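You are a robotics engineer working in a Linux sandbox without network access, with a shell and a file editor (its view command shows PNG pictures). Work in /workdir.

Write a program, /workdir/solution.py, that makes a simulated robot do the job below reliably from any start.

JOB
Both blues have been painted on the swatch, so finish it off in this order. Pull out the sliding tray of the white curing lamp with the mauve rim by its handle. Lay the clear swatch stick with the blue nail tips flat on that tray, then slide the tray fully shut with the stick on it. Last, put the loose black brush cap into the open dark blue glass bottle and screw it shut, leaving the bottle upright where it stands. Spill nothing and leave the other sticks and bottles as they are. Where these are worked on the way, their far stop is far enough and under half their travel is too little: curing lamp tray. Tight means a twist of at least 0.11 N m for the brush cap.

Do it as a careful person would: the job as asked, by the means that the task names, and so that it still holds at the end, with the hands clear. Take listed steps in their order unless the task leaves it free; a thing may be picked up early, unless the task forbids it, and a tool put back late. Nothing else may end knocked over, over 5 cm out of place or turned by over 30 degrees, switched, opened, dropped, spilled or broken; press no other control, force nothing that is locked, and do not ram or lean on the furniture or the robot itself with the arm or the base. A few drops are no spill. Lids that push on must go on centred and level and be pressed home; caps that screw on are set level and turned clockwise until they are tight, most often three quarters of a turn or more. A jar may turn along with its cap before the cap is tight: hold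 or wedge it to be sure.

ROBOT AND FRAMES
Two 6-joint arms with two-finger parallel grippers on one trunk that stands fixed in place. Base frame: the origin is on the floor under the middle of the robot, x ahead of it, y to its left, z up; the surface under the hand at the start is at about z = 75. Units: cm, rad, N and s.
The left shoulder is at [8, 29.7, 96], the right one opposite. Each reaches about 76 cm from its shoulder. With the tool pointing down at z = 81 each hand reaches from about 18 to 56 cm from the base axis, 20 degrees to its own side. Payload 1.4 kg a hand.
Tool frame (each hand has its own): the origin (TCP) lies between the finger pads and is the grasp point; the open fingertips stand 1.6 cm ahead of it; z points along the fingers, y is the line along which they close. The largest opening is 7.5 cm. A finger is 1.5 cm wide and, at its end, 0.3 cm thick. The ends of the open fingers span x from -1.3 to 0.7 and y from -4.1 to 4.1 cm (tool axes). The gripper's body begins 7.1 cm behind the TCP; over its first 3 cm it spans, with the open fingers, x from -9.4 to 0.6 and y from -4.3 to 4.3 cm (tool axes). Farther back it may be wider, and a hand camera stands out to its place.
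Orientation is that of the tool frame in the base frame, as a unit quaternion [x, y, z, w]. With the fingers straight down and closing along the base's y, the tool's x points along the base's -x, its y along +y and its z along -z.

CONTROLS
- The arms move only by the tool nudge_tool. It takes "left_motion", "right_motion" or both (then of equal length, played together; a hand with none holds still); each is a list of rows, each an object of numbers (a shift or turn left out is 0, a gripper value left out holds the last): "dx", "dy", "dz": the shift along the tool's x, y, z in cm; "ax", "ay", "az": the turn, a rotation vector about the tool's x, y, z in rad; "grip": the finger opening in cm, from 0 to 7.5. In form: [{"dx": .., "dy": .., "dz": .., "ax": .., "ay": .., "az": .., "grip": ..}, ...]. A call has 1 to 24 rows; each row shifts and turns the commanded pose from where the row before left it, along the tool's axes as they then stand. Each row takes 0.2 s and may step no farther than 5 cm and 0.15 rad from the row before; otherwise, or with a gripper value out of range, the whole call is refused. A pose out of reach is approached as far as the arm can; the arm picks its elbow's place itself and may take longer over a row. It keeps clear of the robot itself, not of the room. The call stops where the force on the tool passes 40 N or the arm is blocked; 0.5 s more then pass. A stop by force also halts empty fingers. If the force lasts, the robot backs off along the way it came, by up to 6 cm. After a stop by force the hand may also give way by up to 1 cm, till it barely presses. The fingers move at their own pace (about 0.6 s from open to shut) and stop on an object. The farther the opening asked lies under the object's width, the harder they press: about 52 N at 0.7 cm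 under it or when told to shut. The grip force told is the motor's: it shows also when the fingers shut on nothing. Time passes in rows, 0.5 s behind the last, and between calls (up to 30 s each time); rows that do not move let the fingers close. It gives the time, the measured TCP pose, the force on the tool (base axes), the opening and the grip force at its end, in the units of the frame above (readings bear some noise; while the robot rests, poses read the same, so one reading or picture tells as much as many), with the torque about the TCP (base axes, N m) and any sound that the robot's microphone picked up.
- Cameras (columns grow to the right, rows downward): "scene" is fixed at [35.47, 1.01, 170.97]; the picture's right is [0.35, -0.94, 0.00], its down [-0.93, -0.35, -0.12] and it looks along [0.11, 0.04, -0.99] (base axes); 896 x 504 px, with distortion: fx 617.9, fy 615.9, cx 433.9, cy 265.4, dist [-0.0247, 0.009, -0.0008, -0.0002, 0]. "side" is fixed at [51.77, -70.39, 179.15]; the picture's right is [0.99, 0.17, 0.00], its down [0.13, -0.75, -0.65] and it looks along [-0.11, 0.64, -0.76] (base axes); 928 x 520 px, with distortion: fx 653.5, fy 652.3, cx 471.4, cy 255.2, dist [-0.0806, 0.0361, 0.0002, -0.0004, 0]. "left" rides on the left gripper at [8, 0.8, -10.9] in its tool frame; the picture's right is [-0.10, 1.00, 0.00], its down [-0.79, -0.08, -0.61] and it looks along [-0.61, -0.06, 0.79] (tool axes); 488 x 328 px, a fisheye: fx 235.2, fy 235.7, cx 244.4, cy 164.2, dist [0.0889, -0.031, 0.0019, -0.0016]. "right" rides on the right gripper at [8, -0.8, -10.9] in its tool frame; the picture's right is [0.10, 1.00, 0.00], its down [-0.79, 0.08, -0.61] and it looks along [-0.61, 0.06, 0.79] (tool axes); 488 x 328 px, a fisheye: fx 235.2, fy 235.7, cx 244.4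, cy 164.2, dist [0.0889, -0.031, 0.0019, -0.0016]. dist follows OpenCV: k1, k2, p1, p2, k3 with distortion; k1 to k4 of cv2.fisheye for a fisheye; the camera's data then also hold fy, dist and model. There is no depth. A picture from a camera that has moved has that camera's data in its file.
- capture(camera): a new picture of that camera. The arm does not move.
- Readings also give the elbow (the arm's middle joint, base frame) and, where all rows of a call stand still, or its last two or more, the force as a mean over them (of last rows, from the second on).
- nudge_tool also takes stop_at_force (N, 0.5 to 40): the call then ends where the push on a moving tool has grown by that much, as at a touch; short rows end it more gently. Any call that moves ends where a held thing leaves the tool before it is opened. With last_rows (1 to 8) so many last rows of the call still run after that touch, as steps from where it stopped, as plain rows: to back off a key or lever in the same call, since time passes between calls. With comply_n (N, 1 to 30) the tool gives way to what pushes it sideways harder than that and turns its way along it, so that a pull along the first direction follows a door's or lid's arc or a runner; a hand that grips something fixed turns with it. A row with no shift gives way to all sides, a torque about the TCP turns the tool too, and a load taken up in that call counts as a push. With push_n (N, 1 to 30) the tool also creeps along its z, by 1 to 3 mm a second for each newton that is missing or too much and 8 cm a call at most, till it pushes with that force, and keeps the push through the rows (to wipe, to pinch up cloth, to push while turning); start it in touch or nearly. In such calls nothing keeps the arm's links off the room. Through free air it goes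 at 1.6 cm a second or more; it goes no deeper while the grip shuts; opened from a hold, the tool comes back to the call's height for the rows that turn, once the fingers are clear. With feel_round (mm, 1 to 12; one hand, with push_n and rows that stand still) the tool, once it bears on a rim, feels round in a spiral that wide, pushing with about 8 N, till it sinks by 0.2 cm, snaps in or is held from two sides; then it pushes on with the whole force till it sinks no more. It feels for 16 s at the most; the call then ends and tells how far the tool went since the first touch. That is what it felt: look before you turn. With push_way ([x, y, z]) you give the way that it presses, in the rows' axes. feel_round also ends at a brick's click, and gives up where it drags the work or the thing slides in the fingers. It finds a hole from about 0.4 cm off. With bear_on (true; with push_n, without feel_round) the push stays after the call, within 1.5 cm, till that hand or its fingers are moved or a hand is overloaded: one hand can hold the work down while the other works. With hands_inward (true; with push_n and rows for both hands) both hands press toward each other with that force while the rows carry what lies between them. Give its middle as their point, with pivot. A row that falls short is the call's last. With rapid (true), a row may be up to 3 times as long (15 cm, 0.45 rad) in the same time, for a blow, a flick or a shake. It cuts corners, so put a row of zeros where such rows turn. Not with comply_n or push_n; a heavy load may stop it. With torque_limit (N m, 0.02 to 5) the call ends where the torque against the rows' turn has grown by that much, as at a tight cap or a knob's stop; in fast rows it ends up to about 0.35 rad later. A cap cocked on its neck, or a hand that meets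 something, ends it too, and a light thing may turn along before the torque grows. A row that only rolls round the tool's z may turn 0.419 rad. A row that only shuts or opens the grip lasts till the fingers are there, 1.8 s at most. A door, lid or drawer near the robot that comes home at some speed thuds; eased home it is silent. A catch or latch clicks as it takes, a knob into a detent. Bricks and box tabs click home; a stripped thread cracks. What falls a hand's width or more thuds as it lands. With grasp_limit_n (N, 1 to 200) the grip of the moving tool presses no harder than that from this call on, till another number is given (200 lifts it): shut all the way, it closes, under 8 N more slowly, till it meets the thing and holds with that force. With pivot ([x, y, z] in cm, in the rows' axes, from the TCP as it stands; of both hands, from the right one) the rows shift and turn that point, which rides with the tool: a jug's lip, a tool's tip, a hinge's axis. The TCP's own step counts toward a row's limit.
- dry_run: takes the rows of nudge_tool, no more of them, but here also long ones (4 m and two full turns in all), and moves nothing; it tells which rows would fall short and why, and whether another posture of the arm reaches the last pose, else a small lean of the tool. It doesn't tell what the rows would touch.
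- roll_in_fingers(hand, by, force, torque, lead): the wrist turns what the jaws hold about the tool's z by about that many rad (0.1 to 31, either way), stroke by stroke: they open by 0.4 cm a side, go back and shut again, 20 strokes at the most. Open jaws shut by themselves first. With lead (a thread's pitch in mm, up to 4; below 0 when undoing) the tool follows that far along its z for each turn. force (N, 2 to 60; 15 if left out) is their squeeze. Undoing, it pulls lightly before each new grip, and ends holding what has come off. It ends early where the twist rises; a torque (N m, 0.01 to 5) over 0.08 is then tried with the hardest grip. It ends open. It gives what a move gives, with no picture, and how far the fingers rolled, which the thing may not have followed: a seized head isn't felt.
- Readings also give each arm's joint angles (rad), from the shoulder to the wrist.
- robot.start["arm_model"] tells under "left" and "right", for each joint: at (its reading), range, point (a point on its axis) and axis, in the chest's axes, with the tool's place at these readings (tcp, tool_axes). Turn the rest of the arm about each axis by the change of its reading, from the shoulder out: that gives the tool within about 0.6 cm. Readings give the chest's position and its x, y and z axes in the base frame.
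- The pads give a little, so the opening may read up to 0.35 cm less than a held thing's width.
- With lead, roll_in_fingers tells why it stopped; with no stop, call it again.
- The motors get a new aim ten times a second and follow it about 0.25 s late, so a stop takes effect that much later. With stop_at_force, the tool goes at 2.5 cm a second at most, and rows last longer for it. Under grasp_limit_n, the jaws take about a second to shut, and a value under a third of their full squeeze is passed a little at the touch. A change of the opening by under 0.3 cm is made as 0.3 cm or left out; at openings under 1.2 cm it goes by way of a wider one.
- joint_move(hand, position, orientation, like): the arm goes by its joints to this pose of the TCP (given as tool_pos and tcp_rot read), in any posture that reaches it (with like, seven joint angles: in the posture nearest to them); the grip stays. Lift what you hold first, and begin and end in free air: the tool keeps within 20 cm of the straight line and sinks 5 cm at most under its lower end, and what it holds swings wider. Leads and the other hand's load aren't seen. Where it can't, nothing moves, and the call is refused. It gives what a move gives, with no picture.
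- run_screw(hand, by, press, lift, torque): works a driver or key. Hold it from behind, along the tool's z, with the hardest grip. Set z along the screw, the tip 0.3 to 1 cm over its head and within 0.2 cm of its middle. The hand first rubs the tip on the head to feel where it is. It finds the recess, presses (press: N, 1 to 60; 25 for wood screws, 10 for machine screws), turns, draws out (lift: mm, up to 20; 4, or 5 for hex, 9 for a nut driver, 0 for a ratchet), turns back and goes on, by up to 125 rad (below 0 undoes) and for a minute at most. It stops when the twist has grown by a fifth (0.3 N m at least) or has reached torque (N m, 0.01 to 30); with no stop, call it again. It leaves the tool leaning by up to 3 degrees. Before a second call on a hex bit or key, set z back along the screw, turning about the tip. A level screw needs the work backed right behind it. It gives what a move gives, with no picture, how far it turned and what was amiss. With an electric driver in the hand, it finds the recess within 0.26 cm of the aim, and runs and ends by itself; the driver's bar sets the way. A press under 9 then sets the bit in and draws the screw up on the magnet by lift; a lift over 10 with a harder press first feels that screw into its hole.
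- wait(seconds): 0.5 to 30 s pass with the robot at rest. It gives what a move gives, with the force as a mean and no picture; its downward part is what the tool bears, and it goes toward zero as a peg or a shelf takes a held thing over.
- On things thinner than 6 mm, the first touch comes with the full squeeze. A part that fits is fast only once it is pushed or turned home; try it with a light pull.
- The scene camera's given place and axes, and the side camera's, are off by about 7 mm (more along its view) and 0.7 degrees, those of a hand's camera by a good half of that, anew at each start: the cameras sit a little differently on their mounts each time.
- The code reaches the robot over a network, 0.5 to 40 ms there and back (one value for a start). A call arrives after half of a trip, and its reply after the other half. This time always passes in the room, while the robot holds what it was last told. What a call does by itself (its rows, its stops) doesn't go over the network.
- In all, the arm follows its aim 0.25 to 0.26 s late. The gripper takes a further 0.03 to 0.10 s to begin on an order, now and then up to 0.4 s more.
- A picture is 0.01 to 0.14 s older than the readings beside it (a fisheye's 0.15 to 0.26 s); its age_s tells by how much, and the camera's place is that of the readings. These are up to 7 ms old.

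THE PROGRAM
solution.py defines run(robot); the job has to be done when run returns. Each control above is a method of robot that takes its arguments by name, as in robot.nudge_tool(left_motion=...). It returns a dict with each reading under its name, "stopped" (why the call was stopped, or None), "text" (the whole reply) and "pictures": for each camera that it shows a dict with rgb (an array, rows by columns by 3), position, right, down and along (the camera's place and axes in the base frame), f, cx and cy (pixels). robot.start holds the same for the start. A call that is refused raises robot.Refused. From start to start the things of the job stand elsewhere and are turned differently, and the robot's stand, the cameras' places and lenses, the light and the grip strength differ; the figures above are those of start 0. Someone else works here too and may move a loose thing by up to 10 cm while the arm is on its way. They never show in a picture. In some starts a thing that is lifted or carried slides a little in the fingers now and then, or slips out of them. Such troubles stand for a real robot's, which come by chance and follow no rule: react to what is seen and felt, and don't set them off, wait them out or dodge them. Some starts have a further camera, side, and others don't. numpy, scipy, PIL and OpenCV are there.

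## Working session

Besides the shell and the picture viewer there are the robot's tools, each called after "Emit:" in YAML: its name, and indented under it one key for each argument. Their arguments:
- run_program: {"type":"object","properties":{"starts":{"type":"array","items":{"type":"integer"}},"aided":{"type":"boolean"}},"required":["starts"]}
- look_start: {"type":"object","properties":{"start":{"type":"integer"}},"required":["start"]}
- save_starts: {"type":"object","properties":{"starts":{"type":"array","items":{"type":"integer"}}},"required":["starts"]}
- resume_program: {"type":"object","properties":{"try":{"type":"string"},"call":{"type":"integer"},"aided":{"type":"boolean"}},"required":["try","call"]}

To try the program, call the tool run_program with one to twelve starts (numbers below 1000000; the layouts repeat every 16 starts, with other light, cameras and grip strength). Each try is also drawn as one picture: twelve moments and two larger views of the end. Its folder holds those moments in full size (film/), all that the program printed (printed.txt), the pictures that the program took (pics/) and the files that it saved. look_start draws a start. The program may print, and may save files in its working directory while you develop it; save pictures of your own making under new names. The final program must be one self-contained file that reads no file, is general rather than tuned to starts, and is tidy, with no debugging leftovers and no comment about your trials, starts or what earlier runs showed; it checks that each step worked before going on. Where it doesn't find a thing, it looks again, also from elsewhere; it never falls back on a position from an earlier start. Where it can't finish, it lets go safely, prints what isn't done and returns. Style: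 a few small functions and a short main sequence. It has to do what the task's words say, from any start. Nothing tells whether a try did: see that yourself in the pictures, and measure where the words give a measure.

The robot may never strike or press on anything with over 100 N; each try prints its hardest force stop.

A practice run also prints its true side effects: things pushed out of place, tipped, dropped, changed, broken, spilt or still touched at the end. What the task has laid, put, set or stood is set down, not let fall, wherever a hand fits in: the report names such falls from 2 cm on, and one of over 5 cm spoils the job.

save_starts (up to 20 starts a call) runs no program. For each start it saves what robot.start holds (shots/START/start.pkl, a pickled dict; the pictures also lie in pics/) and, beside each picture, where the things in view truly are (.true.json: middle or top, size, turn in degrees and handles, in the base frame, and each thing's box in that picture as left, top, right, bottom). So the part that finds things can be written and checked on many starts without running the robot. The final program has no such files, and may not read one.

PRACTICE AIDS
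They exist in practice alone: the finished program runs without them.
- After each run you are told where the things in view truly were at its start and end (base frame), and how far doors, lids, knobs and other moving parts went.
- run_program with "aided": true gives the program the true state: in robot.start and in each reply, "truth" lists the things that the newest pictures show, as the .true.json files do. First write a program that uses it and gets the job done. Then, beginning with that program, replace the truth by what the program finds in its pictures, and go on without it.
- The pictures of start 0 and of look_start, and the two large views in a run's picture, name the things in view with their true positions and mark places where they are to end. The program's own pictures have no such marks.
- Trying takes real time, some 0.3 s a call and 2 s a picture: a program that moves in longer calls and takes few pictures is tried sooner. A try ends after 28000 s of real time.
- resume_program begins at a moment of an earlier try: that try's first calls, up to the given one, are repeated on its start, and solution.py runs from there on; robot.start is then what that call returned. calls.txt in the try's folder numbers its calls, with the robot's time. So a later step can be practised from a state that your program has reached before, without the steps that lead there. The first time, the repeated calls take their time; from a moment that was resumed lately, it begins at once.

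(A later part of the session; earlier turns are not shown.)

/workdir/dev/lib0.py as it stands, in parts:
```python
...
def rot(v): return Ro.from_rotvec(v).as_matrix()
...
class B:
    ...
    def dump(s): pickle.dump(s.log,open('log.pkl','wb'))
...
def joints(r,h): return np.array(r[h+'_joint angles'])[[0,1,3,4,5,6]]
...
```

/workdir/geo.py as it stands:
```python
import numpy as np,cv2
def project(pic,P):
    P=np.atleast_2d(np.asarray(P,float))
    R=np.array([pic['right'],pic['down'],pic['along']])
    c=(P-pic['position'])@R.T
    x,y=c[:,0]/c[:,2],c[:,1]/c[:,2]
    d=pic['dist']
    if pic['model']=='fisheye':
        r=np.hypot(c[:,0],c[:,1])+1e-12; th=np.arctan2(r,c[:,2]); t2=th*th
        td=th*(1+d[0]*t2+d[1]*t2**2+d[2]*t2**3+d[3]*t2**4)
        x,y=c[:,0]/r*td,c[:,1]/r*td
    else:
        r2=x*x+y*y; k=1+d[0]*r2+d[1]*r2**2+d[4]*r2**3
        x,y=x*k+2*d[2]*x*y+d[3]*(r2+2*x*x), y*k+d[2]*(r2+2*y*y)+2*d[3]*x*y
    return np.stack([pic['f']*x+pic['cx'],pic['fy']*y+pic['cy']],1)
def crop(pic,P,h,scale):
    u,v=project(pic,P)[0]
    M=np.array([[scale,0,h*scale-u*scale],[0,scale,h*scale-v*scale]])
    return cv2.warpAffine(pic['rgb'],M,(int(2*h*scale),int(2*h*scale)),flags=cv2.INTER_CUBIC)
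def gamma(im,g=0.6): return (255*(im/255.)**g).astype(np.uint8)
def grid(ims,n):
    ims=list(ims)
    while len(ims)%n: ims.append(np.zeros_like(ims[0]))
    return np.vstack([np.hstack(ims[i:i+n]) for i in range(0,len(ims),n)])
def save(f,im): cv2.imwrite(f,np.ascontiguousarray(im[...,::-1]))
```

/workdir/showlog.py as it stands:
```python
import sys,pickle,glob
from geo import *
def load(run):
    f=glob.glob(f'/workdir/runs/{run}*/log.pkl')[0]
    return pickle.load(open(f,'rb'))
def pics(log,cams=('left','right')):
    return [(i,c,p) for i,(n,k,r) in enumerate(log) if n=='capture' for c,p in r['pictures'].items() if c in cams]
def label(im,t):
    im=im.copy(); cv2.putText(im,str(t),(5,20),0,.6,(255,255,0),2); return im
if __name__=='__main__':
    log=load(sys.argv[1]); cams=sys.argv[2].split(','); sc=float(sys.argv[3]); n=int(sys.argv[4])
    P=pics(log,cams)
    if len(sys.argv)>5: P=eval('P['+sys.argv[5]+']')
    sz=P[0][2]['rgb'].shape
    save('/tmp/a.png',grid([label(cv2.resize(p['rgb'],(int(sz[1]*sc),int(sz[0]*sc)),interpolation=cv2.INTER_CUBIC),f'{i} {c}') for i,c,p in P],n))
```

Emit:
run_program:
  starts: [0,7,10]
  aided: true

```text
start 0: the program ran to its end; ended at 209 s after 166 calls; force stops 0; side effects: none; picture: runs/003_start0/film.png
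truly, at the start (base frame, cm): curing lamp tray middle [70.7, 14.5, 76.2], slid to 0.0 (shut 0.0, open 12.5); blue swatch stick middle [45.8, 19.4, 75.2], turned -151.0 degrees; curing lamp bed top [72.0, 14.5, 76.2], turned -90.0 degrees; blue polish bottle middle [46.3, 1.4, 77.6], turned -166.0 degrees; brush cap middle [41.7, -10.2, 75.9], turned -90.0 degrees; practice tip stick middle [51.3, 40.3, 75.2], turned -90.0 degrees; practice tip stick middle [54.4, 40.2, 75.2], turned -92.0 degrees; practice tip stick middle [57.5, 39.0, 75.2], turned -89.0 degrees; thirty second button middle [67.5, 18.1, 84.3], slid to -0.0 (shut 0.0, open 0.2); sixty second button middle [67.5, 14.5, 84.3], slid to -0.0 (shut 0.0, open 0.2); dryer fan middle [67.6, 37.5, 83.2], turned to -0.0 degrees (shut 0.0, open 360.0); ninety-nine second button middle [67.5, 10.9, 84.3], slid to -0.0 (shut 0.0, open 0.2); yellow swatch stick middle [59.5, -2.4, 75.3], turned 179.0 degrees; nail dryer middle [68.0, 37.5, 79.9], turned -90.0 degrees; brush cap middle [57.8, -22.4, 76.0], turned -47.0 degrees; green swatch stick middle [58.1, -26.3, 75.3], turned -177.0 degrees
truly, at the end (base frame, cm): curing lamp tray middle [70.7, 14.5, 76.2], slid to 0.0 (shut 0.0, open 12.5); blue swatch stick middle [45.8, 19.4, 75.2], turned -151.0 degrees; curing lamp bed top [72.0, 14.5, 76.2], turned -90.0 degrees; blue polish bottle middle [46.3, 1.4, 77.6], turned -166.0 degrees; practice tip stick middle [51.3, 40.3, 75.2], turned -90.0 degrees; practice tip stick middle [54.4, 40.2, 75.2], turned -92.0 degrees; purple swatch stick middle [57.6, -43.5, 75.3], turned -178.0 degrees; practice tip stick middle [57.5, 39.0, 75.2], turned -89.0 degrees; lint-free wipe middle [55.6, -51.6, 75.0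], its own corners [[52.2, -48.7, 75.0], [52.8, -54.9, 75.0], [59.0, -54.5, 75.0], [58.4, -48.3, 75.0]], 100% lying open; pink swatch stick middle [57.8, -37.2, 75.3], turned -179.0 degrees; orange swatch stick middle [58.2, -40.3, 75.3], turned 178.0 degrees; lint-free wipe middle [53.9, -59.1, 75.0], its own corners [[51.1, -55.6, 75.0], [50.5, -61.8, 75.1], [56.7, -62.6, 75.0], [57.3, -56.4, 75.1]], 100% lying open; brush cap middle [57.8, -22.4, 76.0], turned -47.0 degrees; brush cap middle [41.7, -10.2, 75.9], turned -90.0 degrees; green swatch stick middle [58.1, -26.3, 75.3], turned -177.0 degrees; dryer fan middle [67.6, 37.5, 83.2], turned to -0.0 degrees (shut 0.0, open 360.0)
truly, parts that move: curing lamp tray slides from 0 (shut) to 125 (open) mm: 0 at the start, 0 to 0 on the way, 0 at the end; thirty second button slides from 0 (shut) to 2 (open) mm: -0 at the start, -0 to -0 on the way, -0 at the end; sixty second button slides from 0 (shut) to 2 (open) mm: -0 at the start, -0 to -0 on the way, -0 at the end; dryer fan turns from 0 (shut) to 360 (open) degrees: -0 at the start, -0 to -0 on the way, -0 at the end; ninety-nine second button slides from 0 (shut) to 2 (open) mm: -0 at the start, -0 to -0 on the way, -0 at the end; dryer switch turns from -12 (shut) to 12 (open) degrees: -12 at the start, -12 to -12 on the way, -12 at the end
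.33] err [ 0.13  0.19 -0.34] rot [0.72 0.09 0.1 ] F [4.6, -4.0, 1.7] T [0.03, 0.06, -0.02] o 7.52 0.0 None []
123 left t 165.4 pos [40.4  17.58 88.42] err [ 0.18 -0.01  0.18] rot [-0.19 -0.54 -0.86] F [0.1, -1.6, 0.5] T [0.02, -0.01, -0.06] o 7.52 0.0 None []
126 left t 168.6 pos [39.96  8.32 86.49] err [ 0.02 -0.01  0.31] rot [ 0.16 -0.76 -0.34] F [-8.5, 0.0, 0.9] T [0.11, -0.06, 0.0] o 7.52 0.1 None []
129 left t 170.6 pos [40.31 11.56 86.63] err [0.03 0.01 0.33] rot [ 0.1  -0.76 -0.36] F [-8.3, 0.2, 1.0] T [0.03, -0.03, 0.06] o 7.52 0.0 None []
132 left t 174.2 pos [38.01 10.54 87.58] err [-0.09 -0.06 -0.31] rot [-0.25  0.6  -0.37] F [3.6, -2.8, -0.3] T [-0.03, 0.13, -0.05] o 7.52 0.0 None []
135 left t 176.7 pos [40.2  -2.28 88.2 ] err [-0.    0.32  0.35] rot [-0.19 -0.33  0.51] F [-4.6, 5.4, -0.8] T [0.04, 0.0, 0.11] o 7.52 0.1 None []
138 left t 180.1 pos [36.99 -1.72 90.91] err [0.22 0.1  0.46] rot [-0.69 -0.85  0.24] F [-2.4, 2.9, -0.8] T [0.03, -0.1, 0.05] o 7.52 0.0 None []
141 left t 182.6 pos [38.14 11.42 93.2 ] err [ 0.18  0.02 -0.31] rot [ 0.39  0.29 -0.27] F [6.5, -4.5, 1.1] T [0.06, 0.03, 0.06] o 7.52 0.1 None []
144 left t 184.7 pos [49.97  9.95 94.59] err [ 0.18 -0.53  0.59] rot [-1.39 -0.9  -0.27] F [-11.8, 7.1, -3.4] T [-0.07, -0.06, 0.04] o 7.52 0.0 None []
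147 left t 188.5 pos [36.45 10.3  91.7 ] err [ 0.23  0.2  -0.21] rot [ 0.61  0.35 -0.45] F [7.0, -3.0, 1.4] T [0.05, 0.09, -0.06] o 7.52 0.1 None []
150 left t 191.5 pos [57.05 15.73 92.3 ] err [ 0.19 -0.33  0.59] rot [-0.35 -1.19 -0.19] F [-11.3, 3.8, -2.7] T [-0.03, -0.06, 0.01] o 7.52 0.0 None []
153 left t 194.4 pos [47.64 -2.68 92.12] err [-0.09 -0.12  0.61] rot [-0.89 -0.34 -0.47] F [-8.8, 9.7, -3.0] T [-0.12, 0.02, -0.11] o 7.52 0.2 None []
156 left t 197.1 pos [36.1  11.6  88.75] err [ 0.17 -0.07 -0.22] rot [ 0.13 -0.06 -0.13] F [7.4, -3.6, -0.5] T [0.08, -0.07, 0.0] o 7.52 0.0 None []
159 left t 199.7 pos [32.59 -7.03 88.77] err [ 0.03 -0.04  0.62] rot [-1.23 -0.21 -0.46] F [-7.0, 10.4, -1.6] T [-0.13, 0.02, -0.11] o 7.52 0.2 None []
162 left t 203.3 pos [33.46 15.39 89.12] err [-0.03 -0.26 -0.28] rot [-0.25  0.66 -0.14] F [2.7, -2.9, 0.4] T [-0.05, 0.02, 0.08] o 7.52 0.0 None []
165 left t 206.7 pos [35.14 14.94 94.82] err [ 0.14 -0.06 -0.18] rot [ 0.34  0.34 -0.92] F [3.8, -2.5, 0.9] T [0.06, 0.0, -0.06] o 7.52 0.1 None []
166 left t 208.8 pos [27.98 42.13 99.67] err [-0.02  0.13 -0.33] rot [ 0.23  0.34 -0.23] F [-0.6, -1.0, -2.1] T [0.11, -0.05, 0.06] o 7.52 0.0 None []

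start 7: the program ran to its end; ended at 207 s after 166 calls; force stops 0; side effects: none; picture: runs/003_start7/film.png
truly, at the start (base frame, cm): curing lamp tray middle [70.7, 9.5, 76.2], slid to 0.0 (shut 0.0, open 12.5); blue swatch stick middle [38.2, 20.4, 75.2], turned -88.0 degrees; curing lamp bed top [72.0, 9.5, 76.2], turned -90.0 degrees; blue polish bottle middle [36.6, -9.5, 77.6], turned 46.0 degrees; brush cap middle [41.7, -15.2, 75.9], turned -90.0 degrees; practice tip stick middle [51.3, 35.3, 75.2], turned -90.0 degrees; spray bottle middle [61.6, 72.0, 100.5], turned -160.0 degrees; practice tip stick middle [54.4, 35.2, 75.2], turned -92.0 degrees; practice tip stick middle [57.5, 34.0, 75.2], turned -89.0 degrees; spray bottle trigger middle [65.1, 73.2, 109.5], turned to -0.0 degrees (shut 0.0, open 20.0); yellow swatch stick middle [59.5, -7.4, 75.3], turned 179.0 degrees; dryer fan middle [67.6, 32.5, 83.2], turned to -0.0 degrees (shut 0.0, open 360.0); brush cap middle [57.8, -27.4, 76.0], turned -47.0 degrees; microfibre cloth middle [59.0, 87.8, 87.1], its own corners [[51.7, 93.7, 87.1], [53.3, 81.0, 87.2], [66.0, 81.9, 87.1], [64.5, 94.7, 87.3]], 100% lying open
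truly, at the end (base frame, cm): curing lamp tray middle [70.7, 9.5, 76.2], slid to 0.0 (shut 0.0, open 12.5); blue swatch stick middle [38.2, 20.4, 75.2], turned -88.0 degrees; curing lamp bed top [72.0, 9.5, 76.2], turned -90.0 degrees; blue polish bottle middle [36.6, -9.5, 77.6], turned 46.0 degrees; practice tip stick middle [51.3, 35.3, 75.2], turned -90.0 degrees; practice tip stick middle [54.4, 35.2, 75.2], turned -92.0 degrees; brush cap middle [41.7, -15.2, 75.9], turned -90.0 degrees; pink swatch stick middle [57.8, -42.2, 75.3], turned -179.0 degrees; purple swatch stick middle [57.6, -48.5, 75.3], turned -178.0 degrees; orange swatch stick middle [58.2, -45.3, 75.3], turned 178.0 degrees; brush cap middle [57.8, -27.4, 76.0], turned -47.0 degrees; practice tip stick middle [57.5, 34.0, 75.2], turned -89.0 degrees; lint-free wipe middle [55.6, -56.6, 75.0], its own corners [[52.2, -53.7, 75.0], [52.8, -59.9, 75.0], [59.0, -59.5, 75.0], [58.4, -53.3, 75.0]], 100% lying open; green swatch stick middle [58.1, -31.3, 75.3], turned -177.0 degrees; lint-free wipe middle [53.9, -64.1, 75.0], its own corners [[51.1, -60.6, 75.0], [50.5, -66.8, 75.1], [56.7, -67.6, 75.0], [57.3, -61.4, 75.1]], 100% lying open; dryer fan middle [67.6, 32.5, 83.2], turned to -0.0 degrees (shut 0.0, open 360.0)
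truly, parts that move: curing lamp tray slides from 0 (shut) to 125 (open) mm: 0 at the start, 0 to 0 on the way, 0 at the end; spray bottle trigger turns from 0 (shut) to 20 (open) degrees: -0 at the start, -0 to -0 on the way, -0 at the end; dryer fan turns from 0 (shut) to 360 (open) degrees: -0 at the start, -0 to -0 on the way, -0 at the end; ninety-nine second button slides from 0 (shut) to 2 (open) mm: -0 at the start, -0 to -0 on the way, -0 at the end; sixty second button slides from 0 (shut) to 2 (open) mm: -0 at the start, -0 to -0 on the way, -0 at the end; thirty second button slides from 0 (shut) to 2 (open) mm: -0 at the start, -0 to -0 on the way, -0 at the end; dryer switch turns from -12 (shut) to 12 (open) degrees: -12 at the start, -12 to -12 on the way, -12 at the end
.69 89.54] err [ 0.11  0.02 -0.13] rot [ 0.46 -0.13 -0.3 ] F [4.2, -3.2, 0.9] T [0.08, 0.03, 0.01] o 7.5 0.2 None []
123 left t 164.2 pos [40.08 17.51 88.49] err [-0.14 -0.08  0.25] rot [-0.11 -0.31 -0.81] F [-7.4, 3.0, -1.5] T [-0.07, -0.02, -0.04] o 7.5 0.1 None []
126 left t 167.4 pos [39.79  8.34 86.39] err [-0.15  0.01  0.21] rot [ 0.36 -0.39 -0.36] F [-6.0, 0.7, 0.2] T [0.08, 0.01, 0.04] o 7.5 0.0 None []
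129 left t 169.5 pos [40.25 11.34 86.58] err [-0.03 -0.21  0.28] rot [ 0.35 -0.63 -0.56] F [-1.5, -1.7, -0.3] T [0.05, -0.01, 0.02] o 7.5 0.0 None []
132 left t 173.2 pos [38.07 10.59 87.68] err [-0.03 -0.01 -0.21] rot [-0.05  0.67 -0.65] F [-1.0, 1.8, -0.6] T [-0.06, 0.09, -0.04] o 7.5 0.1 None []
135 left t 175.9 pos [39.99 -2.48 88.27] err [-0.21  0.12  0.42] rot [-0.26 -0.44 -0.  ] F [2.1, -1.3, 0.6] T [0.03, 0.11, 0.06] o 7.5 0.2 None []
138 left t 179.3 pos [36.72 -1.68 90.85] err [-0.05  0.14  0.4 ] rot [-0.34 -0.52 -0.06] F [-6.7, 8.2, -3.3] T [-0.02, -0.06, 0.02] o 7.5 0.0 None []
141 left t 181.7 pos [37.91 11.43 93.45] err [-0.05  0.03 -0.06] rot [ 0.24 -0.02 -0.53] F [5.8, -5.7, 0.8] T [0.08, 0.03, 0.06] o 7.5 0.0 None []
144 left t 183.8 pos [49.46 10.29 94.72] err [-0.33 -0.19  0.72] rot [-0.75 -0.44 -0.45] F [-11.1, 6.4, -4.1] T [-0.06, -0.05, 0.01] o 7.5 0.0 None []
147 left t 187.6 pos [36.35 10.31 91.76] err [ 0.13  0.21 -0.15] rot [ 0.3   0.15 -0.33] F [5.6, -4.2, 0.9] T [0.06, -0.01, -0.08] o 7.5 0.0 None []
150 left t 190.3 pos [56.68 15.86 92.4 ] err [-0.18 -0.2   0.69] rot [-0.04 -0.51 -0.22] F [-9.8, 3.3, -2.3] T [0.04, 0.0, 0.08] o 7.5 0.1 None []
153 left t 193.1 pos [47.49 -2.83 92.03] err [-0.24 -0.27  0.52] rot [-0.88 -0.21 -0.94] F [-8.0, 8.5, -2.4] T [-0.04, 0.02, -0.09] o 7.5 0.1 None []
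156 left t 195.8 pos [36.   11.58 88.46] err [ 0.07 -0.09 -0.51] rot [ 0.02 -0.07 -0.12] F [7.2, -3.1, 0.1] T [0.09, 0.02, 0.03] o 7.5 0.2 None []
159 left t 198.4 pos [32.51 -7.07 88.41] err [-0.05 -0.08  0.26] rot [-0.99 -0.18 -0.56] F [-6.6, 9.7, -2.6] T [-0.08, 0.01, -0.09] o 7.5 0.0 None []
162 left t 201.9 pos [33.52 15.5  89.32] err [ 0.03 -0.15 -0.08] rot [-0.21  0.54 -0.42] F [5.1, -6.5, -0.7] T [-0.02, 0.08, 0.09] o 7.5 0.0 None []
165 left t 205.3 pos [35.08 15.04 94.87] err [ 0.08  0.04 -0.13] rot [ 0.    0.   -0.92] F [4.9, -2.2, 0.8] T [0.04, -0.02, -0.03] o 7.5 0.1 None []
166 left t 207.4 pos [28.14 42.06 99.78] err [ 0.14  0.06 -0.22] rot [ 0.34 -0.34 -0.34] F [-4.7, -2.5, -2.0] T [0.06, 0.04, 0.02] o 7.5 0.0 None []

start 10: the program ran to its end; ended at 211 s after 166 calls; force stops 0; side effects: none; picture: runs/003_start10/film.png
truly, at the start (base frame, cm): curing lamp tray middle [70.7, 4.5, 76.2], slid to 0.0 (shut 0.0, open 12.5); blue swatch stick middle [47.0, 8.5, 75.2], turned -5.0 degrees; curing lamp bed top [72.0, 4.5, 76.2], turned -90.0 degrees; blue polish bottle middle [38.9, -9.5, 77.6], turned -126.0 degrees; brush cap middle [41.7, -20.2, 75.9], turned -90.0 degrees; brush cap middle [57.8, -32.4, 76.0], turned -47.0 degrees; yellow swatch stick middle [59.5, -12.4, 75.3], turned 179.0 degrees; practice tip stick middle [51.3, 30.3, 75.2], turned -90.0 degrees; practice tip stick middle [54.4, 30.2, 75.2], turned -92.0 degrees; green swatch stick middle [58.1, -36.3, 75.3], turned -177.0 degrees; practice tip stick middle [57.5, 29.0, 75.2], turned -89.0 degrees; blue gel bottle middle [65.4, -33.9, 77.7], turned -4.0 degrees; thirty second button middle [67.5, 8.1, 84.3], slid to -0.0 (shut 0.0, open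 0.2); flowered work mat middle [65.8, -33.0, 75.1], turned -90.0 degrees; sixty second button middle [67.5, 4.5, 84.3], slid to -0.0 (shut 0.0, open 0.2); ninety-nine second button middle [67.5, 0.9, 84.3], slid to -0.0 (shut 0.0, open 0.2)
truly, at the end (base frame, cm): curing lamp tray middle [70.7, 4.5, 76.2], slid to 0.0 (shut 0.0, open 12.5); blue swatch stick middle [47.0, 8.5, 75.2], turned -5.0 degrees; blue polish bottle middle [38.9, -9.5, 77.6], turned -126.0 degrees; brush cap middle [41.7, -20.2, 75.9], turned -90.0 degrees; practice tip stick middle [51.3, 30.3, 75.2], turned -90.0 degrees; brush cap middle [57.8, -32.4, 76.0], turned -47.0 degrees; practice tip stick middle [54.4, 30.2, 75.2], turned -92.0 degrees; pink swatch stick middle [57.8, -47.2, 75.3], turned -179.0 degrees; green swatch stick middle [58.1, -36.3, 75.3], turned -177.0 degrees; orange swatch stick middle [58.1, -50.3, 75.3], turned 178.0 degrees; purple swatch stick middle [57.5, -53.5, 75.3], turned -178.0 degrees; practice tip stick middle [57.5, 29.0, 75.2], turned -89.0 degrees; spray bottle middle [61.6, 67.0, 100.5], turned -160.0 degrees; lint-free wipe middle [55.6, -61.6, 75.0], its own corners [[52.2, -58.7, 75.0], [52.8, -64.9, 75.0], [59.0, -64.5, 75.0], [58.4, -58.3, 75.0]], 100% lying open; brush cap middle [68.1, -39.6, 79.3], turned -117.0 degrees; blue gel bottle middle [65.4, -33.9, 77.7], turned -4.0 degrees
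truly, parts that move: curing lamp tray slides from 0 (shut) to 125 (open) mm: 0 at the start, 0 to 0 on the way, 0 at the end; thirty second button slides from 0 (shut) to 2 (open) mm: -0 at the start, -0 to -0 on the way, -0 at the end; sixty second button slides from 0 (shut) to 2 (open) mm: -0 at the start, -0 to -0 on the way, -0 at the end; ninety-nine second button slides from 0 (shut) to 2 (open) mm: -0 at the start, -0 to -0 on the way, -0 at the end; dryer fan turns from 0 (shut) to 360 (open) degrees: -0 at the start, -0 to -0 on the way, -0 at the end; dryer switch turns from -12 (shut) to 12 (open) degrees: -12 at the start, -12 to -12 on the way, -12 at the end
5] err [ 0.31  0.06 -0.42] rot [ 0.52 -0.1  -0.03] F [2.9, -1.8, 0.2] T [0.1, 0.06, -0.06] o 7.51 0.0 None []
123 left t 167.1 pos [40.17 17.63 88.53] err [-0.05  0.04  0.29] rot [-0.03 -0.39 -0.83] F [-7.5, 2.5, -1.1] T [0.02, -0.07, -0.1] o 7.51 0.2 None []
126 left t 170.4 pos [39.91  8.26 86.46] err [-0.03 -0.07  0.28] rot [ 0.5  -0.57 -0.24] F [-2.8, 1.2, 0.6] T [0.1, 0.0, 0.01] o 7.51 0.1 None []
129 left t 172.4 pos [40.23 11.46 86.45] err [-0.05 -0.09  0.15] rot [ 0.43 -0.71 -0.44] F [-6.9, -0.2, 0.0] T [0.09, -0.02, 0.01] o 7.51 0.0 None []
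132 left t 176.1 pos [38.01 10.61 87.7 ] err [-0.09  0.01 -0.19] rot [ 0.15  0.74 -0.58] F [4.1, -2.1, 0.5] T [-0.03, 0.13, -0.05] o 7.51 0.1 None []
135 left t 178.7 pos [39.94 -2.05 88.2 ] err [-0.26  0.55  0.35] rot [-0.08 -0.23  0.18] F [-6.0, 7.7, -0.6] T [0.01, -0.09, 0.03] o 7.51 0.1 None []
138 left t 182.1 pos [36.93 -1.65 90.89] err [0.16 0.17 0.44] rot [-0.42 -0.61  0.35] F [-7.6, 9.0, -3.1] T [0.01, -0.04, 0.06] o 7.51 0.0 None []
141 left t 184.6 pos [37.81 11.25 93.21] err [-0.15 -0.15 -0.3 ] rot [ 0.39  0.29 -0.37] F [5.6, -4.1, 1.2] T [0.04, -0.01, 0.07] o 7.51 0.0 None []
144 left t 186.8 pos [49.64  9.92 94.26] err [-0.15 -0.56  0.26] rot [-1.12 -0.4  -0.39] F [-11.0, 6.0, -3.2] T [-0.08, -0.04, 0.08] o 7.51 0.1 None []
147 left t 190.6 pos [36.53 10.2  91.61] err [ 0.31  0.1  -0.3 ] rot [ 0.27  0.27 -0.35] F [6.4, -3.3, 0.5] T [0.12, -0.03, -0.07] o 7.51 0.0 None []
150 left t 193.7 pos [56.88 15.85 92.19] err [ 0.02 -0.21  0.48] rot [-0.23 -1.09 -0.17] F [3.3, -1.8, 1.8] T [0.05, 0.05, 0.09] o 7.51 0.0 None []
153 left t 196.5 pos [47.68 -2.83 92.52] err [-0.05 -0.27  1.01] rot [-1.23 -0.44 -0.57] F [-2.0, 2.4, -0.4] T [-0.08, -0.03, -0.12] o 7.51 0.0 None []
156 left t 199.3 pos [35.97 11.63 88.61] err [ 0.04 -0.04 -0.36] rot [ 0.21  0.05 -0.48] F [2.6, -0.9, -0.5] T [0.07, -0.07, 0.05] o 7.51 0.1 None []
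159 left t 202.0 pos [32.34 -6.99 88.52] err [-0.22 -0.    0.37] rot [-0.99 -0.07 -0.79] F [-6.5, 9.3, -1.7] T [-0.1, 0.06, -0.05] o 7.51 0.0 None []
162 left t 205.6 pos [33.37 15.34 89.26] err [-0.12 -0.31 -0.14] rot [-0.04  0.56 -0.31] F [4.2, -5.3, 0.2] T [0.0, 0.08, 0.11] o 7.51 0.1 None []
165 left t 209.0 pos [35.12 14.93 94.9 ] err [ 0.12 -0.07 -0.1 ] rot [ 0.23  0.11 -1.15] F [1.7, -1.6, 0.6] T [0.02, -0.01, -0.08] o 7.51 0.1 None []
166 left t 211.2 pos [28.17 42.35 99.87] err [ 0.17  0.35 -0.13] rot [ 0.57 -0.34 -0.34] F [-3.0, -1.6, -1.4] T [0.07, 0.0, 0.05] o 7.51 0.1 None []
```

```bash
cd /workdir; cat >> geo.py <<'E'
def ortho(pic,x0,x1,y0,y1,res,z=75.05):
    xs=np.arange(x1,x0,-res); ys=np.arange(y1,y0,-res)
    X,Y=np.meshgrid(xs,ys,indexing='ij'); P=np.stack([X,Y,np.full_like(X,z)],-1).reshape(-1,3)
    uv=project(pic,P).reshape(len(xs),len(ys),2).astype(np.float32)
    return cv2.remap(pic['rgb'],uv[...,0],uv[...,1],cv2.INTER_CUBIC)
E
cat > /tmp/t.py <<'E'
from showlog import *
ims=[]
for run,dy in(('003_start0',0),('003_start7',-5),('003_start10',-10)):
    log=load(run); P=pics(log,('scene',))
    ims.append(ortho(P[0][2],20,85,-50+dy,45+dy,.15))
log=load('003_start0'); P=pics(log)
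for j in(1,5,30): ims.append(ortho(P[j][2],20,85,-50,45,.15))
save('/tmp/a.png',grid(ims,3))
E
python3 /tmp/t.py
```

```text
(no output)
```

View /tmp/a.png

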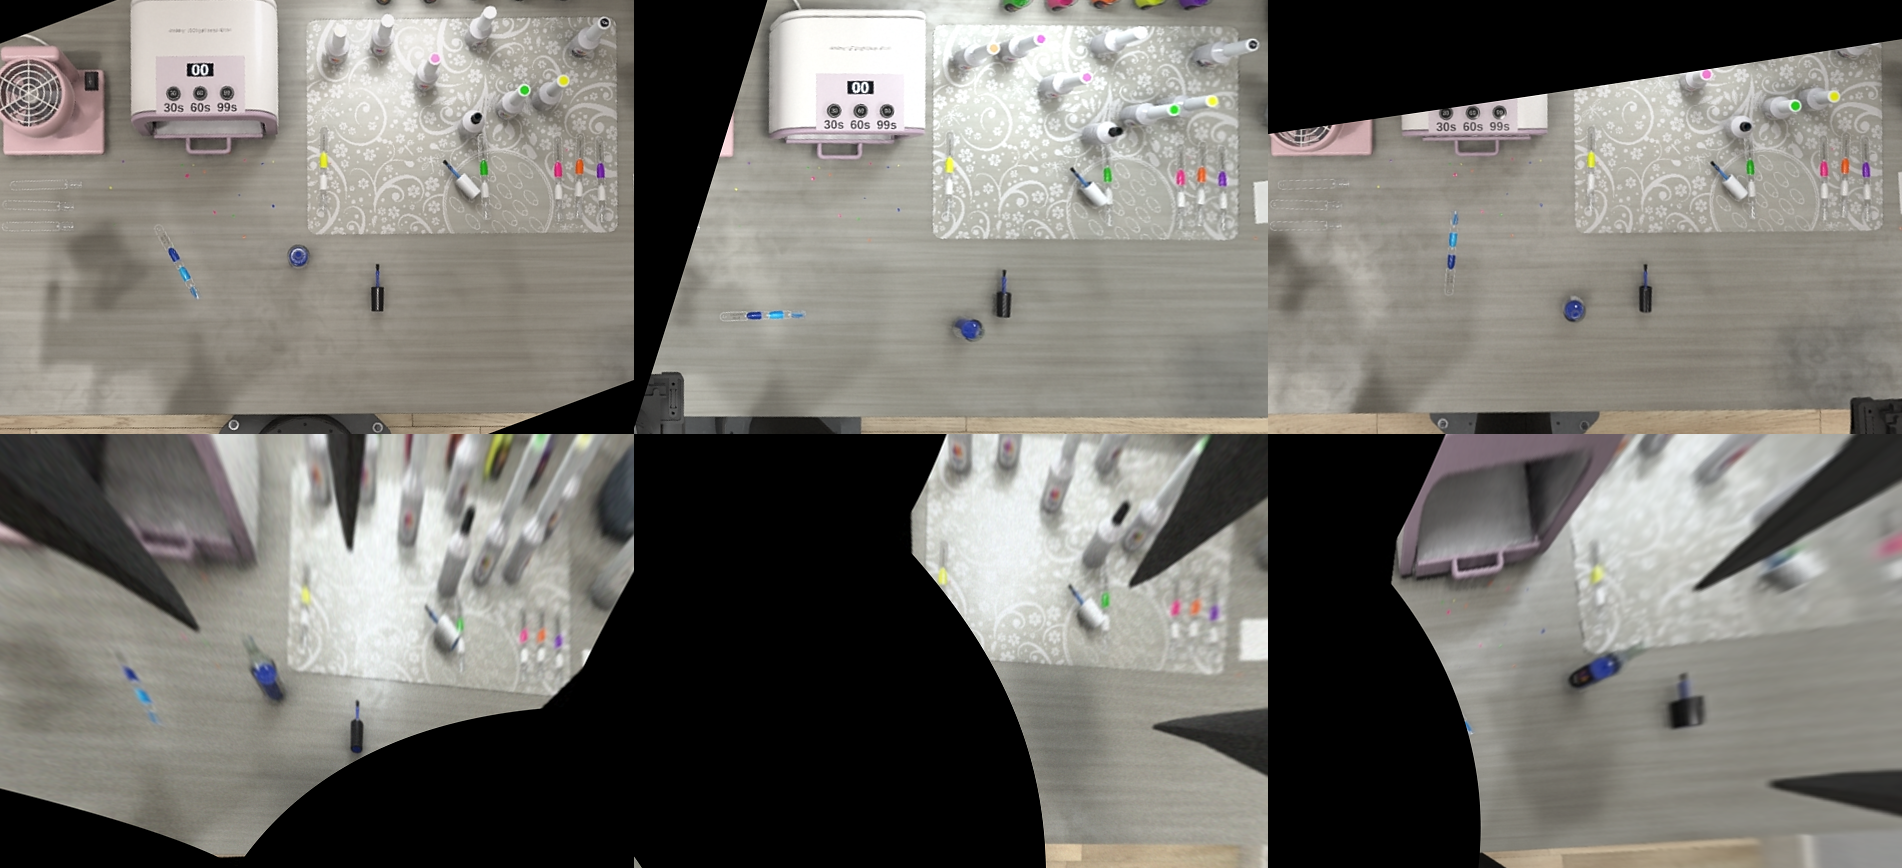

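```bash
cd /workdir; cat > dev/pnp.py <<'E'
import sys; sys.path.insert(0,'/workdir/dev')
from lib0 import *; from showlog import load,pics; from geo import *
from scipy.optimize import least_squares
def ring(r,z,n=16):
    a=np.arange(n)*2*np.pi/n; return np.c_[r*np.cos(a),r*np.sin(a),np.full(n,z)]
def model(t):
    n=t['name']; c=np.array(t.get('centre',[0,0,0]),float)
    if n.endswith('stick'):
        L=t['size'][0]/2
        P=np.array([[x,y,0] for x,y in[(L,.55),(L,-.55),(-L+.3,.55),(-L+.3,-.55),(-L,.2),(-L,-.2)]])
        return c+P@rot([0,0,np.radians(t['yaw'])]).T
    if n.endswith('button'): return c+np.vstack([ring(1.0,.15)])
    if n in('blue polish bottle',):
        return c+np.vstack([ring(1.6,-2.6),ring(1.65,.4),ring(.6,2.6)])
    if n=='brush cap' and t['tilt']>80:
        P=np.vstack([ring(.9,3.5),ring(.95,-.1),ring(.15,-3.5)])
        return c+P@(rot([0,0,np.radians(t['yaw'])])@rot([np.pi/2,0,0])).T
def moved(pic,x):
    R=np.array([pic['right'],pic['down'],pic['along']])@rot(x[3:]).T
    return dict(pic,position=pic['position']+x[:3],right=R[0],down=R[1],along=R[2])
def solve(pic,things):
    H,W=pic['rgb'].shape[:2]
    M=[(model(t),np.array(t['box'],float)) for t in things if 'box' in t and model(t) is not None]
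    M=[(P,b) for P,b in M if b[0]>3 and b[1]>3 and b[2]<W-3 and b[3]<H-3]
    if len(M)<4: return None
    def res(x):
        p=moved(pic,x); o=[]
        for P,b in M:
            uv=project(p,P); o.append(np.r_[uv.min(0),uv.max(0)]-b+[.5,.5,-.0,-.0])
        return np.r_[np.concatenate(o),x[:3]/3,x[3:]/.2]
    x=np.zeros(6)
    for f in(8,3,1): r=least_squares(res,x,loss='cauchy',f_scale=f,x_scale=[1,1,1,.05,.05,.05]); x=r.x
    C=np.linalg.inv(r.jac.T@r.jac)
    return x,np.sqrt(np.diag(C)),r.fun[:-6],len(M)
if __name__=='__main__':
    for run in sys.argv[1:]:
        log=load(run); out=[]
        for i,c,p in pics(log):
            s=solve(p,log[i][2]['truth'])
            if s is None: continue
            x,sd,r,n=s; st=log[i-1][2]
            tp=np.array(st[c+'_tool_pos']); R=Ro.from_quat(st[c+'_tcp_rot']).as_matrix()
            dt=p['position']+x[:3]+rot(x[3:])@(tp-p['position'])-tp
            out.append((c,joints(st,c),p,x,sd,st))
            if run==sys.argv[1] and sd[3:].max()<.02: print(i,c[0],n,'dT',dt,'rot',np.degrees(x[3:]),'tool',np.degrees(R.T@x[3:]),'sd %.2f %.2f'%(sd[:3].max(),np.degrees(sd[3:].max())),'med %.1f'%np.median(abs(r)),joints(st,c))
        pickle.dump(out,open(f'/tmp/pnp_{run}.pkl','wb'))
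E
python3 -c "
from showlog import *
log=load('003_start0');i=pics(log)[1][0];print([(t['name'],t.get('box'),t.get('camera')) for t in log[i][2]['truth']], log[i][2]['truth'][0].keys())"
python3 dev/pnp.py 003_start0 003_start7 003_start10
```

```text
[('curing lamp tray', None, None), ('blue swatch stick', None, None), ('curing lamp bed', None, None), ('blue polish bottle', None, None), ('brush cap', None, None), ('yellow swatch stick', None, None), ('brush cap', None, None), ('green swatch stick', None, None), ('practice tip stick', None, None), ('practice tip stick', None, None), ('ninety-nine second button', None, None), ('blue gel bottle', None, None), ('flowered work mat', None, None), ('practice tip stick', None, None), ('sixty second button', None, None), ('brush cap', None, None)] dict_keys(['name', 'centre', 'handles', 'moves', 'axis', 'now', 'shut_open'])
```

```bash
cd /workdir; ls runs/003_start0/pics | head -12; ls runs/003_start0/film | head; python3 -c "
from showlog import *
log=load('003_start0');i=pics(log)[1][0];print(log[i][2]['truth'][3:5]); print({k:v for k,v in log[i][2]['pictures']['right'].items() if k!='rgb'})"
```

```text
000_left.json
000_left.png
000_right.json
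000_right.png
000_scene.json
000_scene.png
000_side.json
000_side.png
003_scene.json
003_scene.png
004_side.json
004_side.png
00_0s.png
01_17s.png
02_29s.png
03_52s.png
04_69s.png
05_81s.png
06_99s.png
07_113s.png
08_137s.png
09_161s.png
[{'name': 'blue polish bottle', 'centre': [46.3, 1.4, 77.6], 'size': [3.3, 3.3, 5.2], 'yaw': -166.0, 'tilt': 0, 'foot_top_z': [75.0, 80.2]}, {'name': 'brush cap', 'centre': [41.7, -10.2, 75.9], 'size': [1.9, 1.9, 7.0], 'yaw': -90.0, 'tilt': 91, 'foot_top_z': [74.7, 77.1]}]
{'position': array([ 23.19, -10.82,  96.06]), 'right': array([-0.4001,  0.9065, -0.1345]), 'down': array([0.2648, 0.2549, 0.9301]), 'along': array([ 0.8773,  0.3365, -0.342 ]), 'f': 235.2, 'cx': 244.4, 'cy': 164.2, 'fy': 235.7, 'dist': array([ 0.0889, -0.031 ,  0.0019, -0.0016]), 'model': 'fisheye', 'age_s': 0.171}
```

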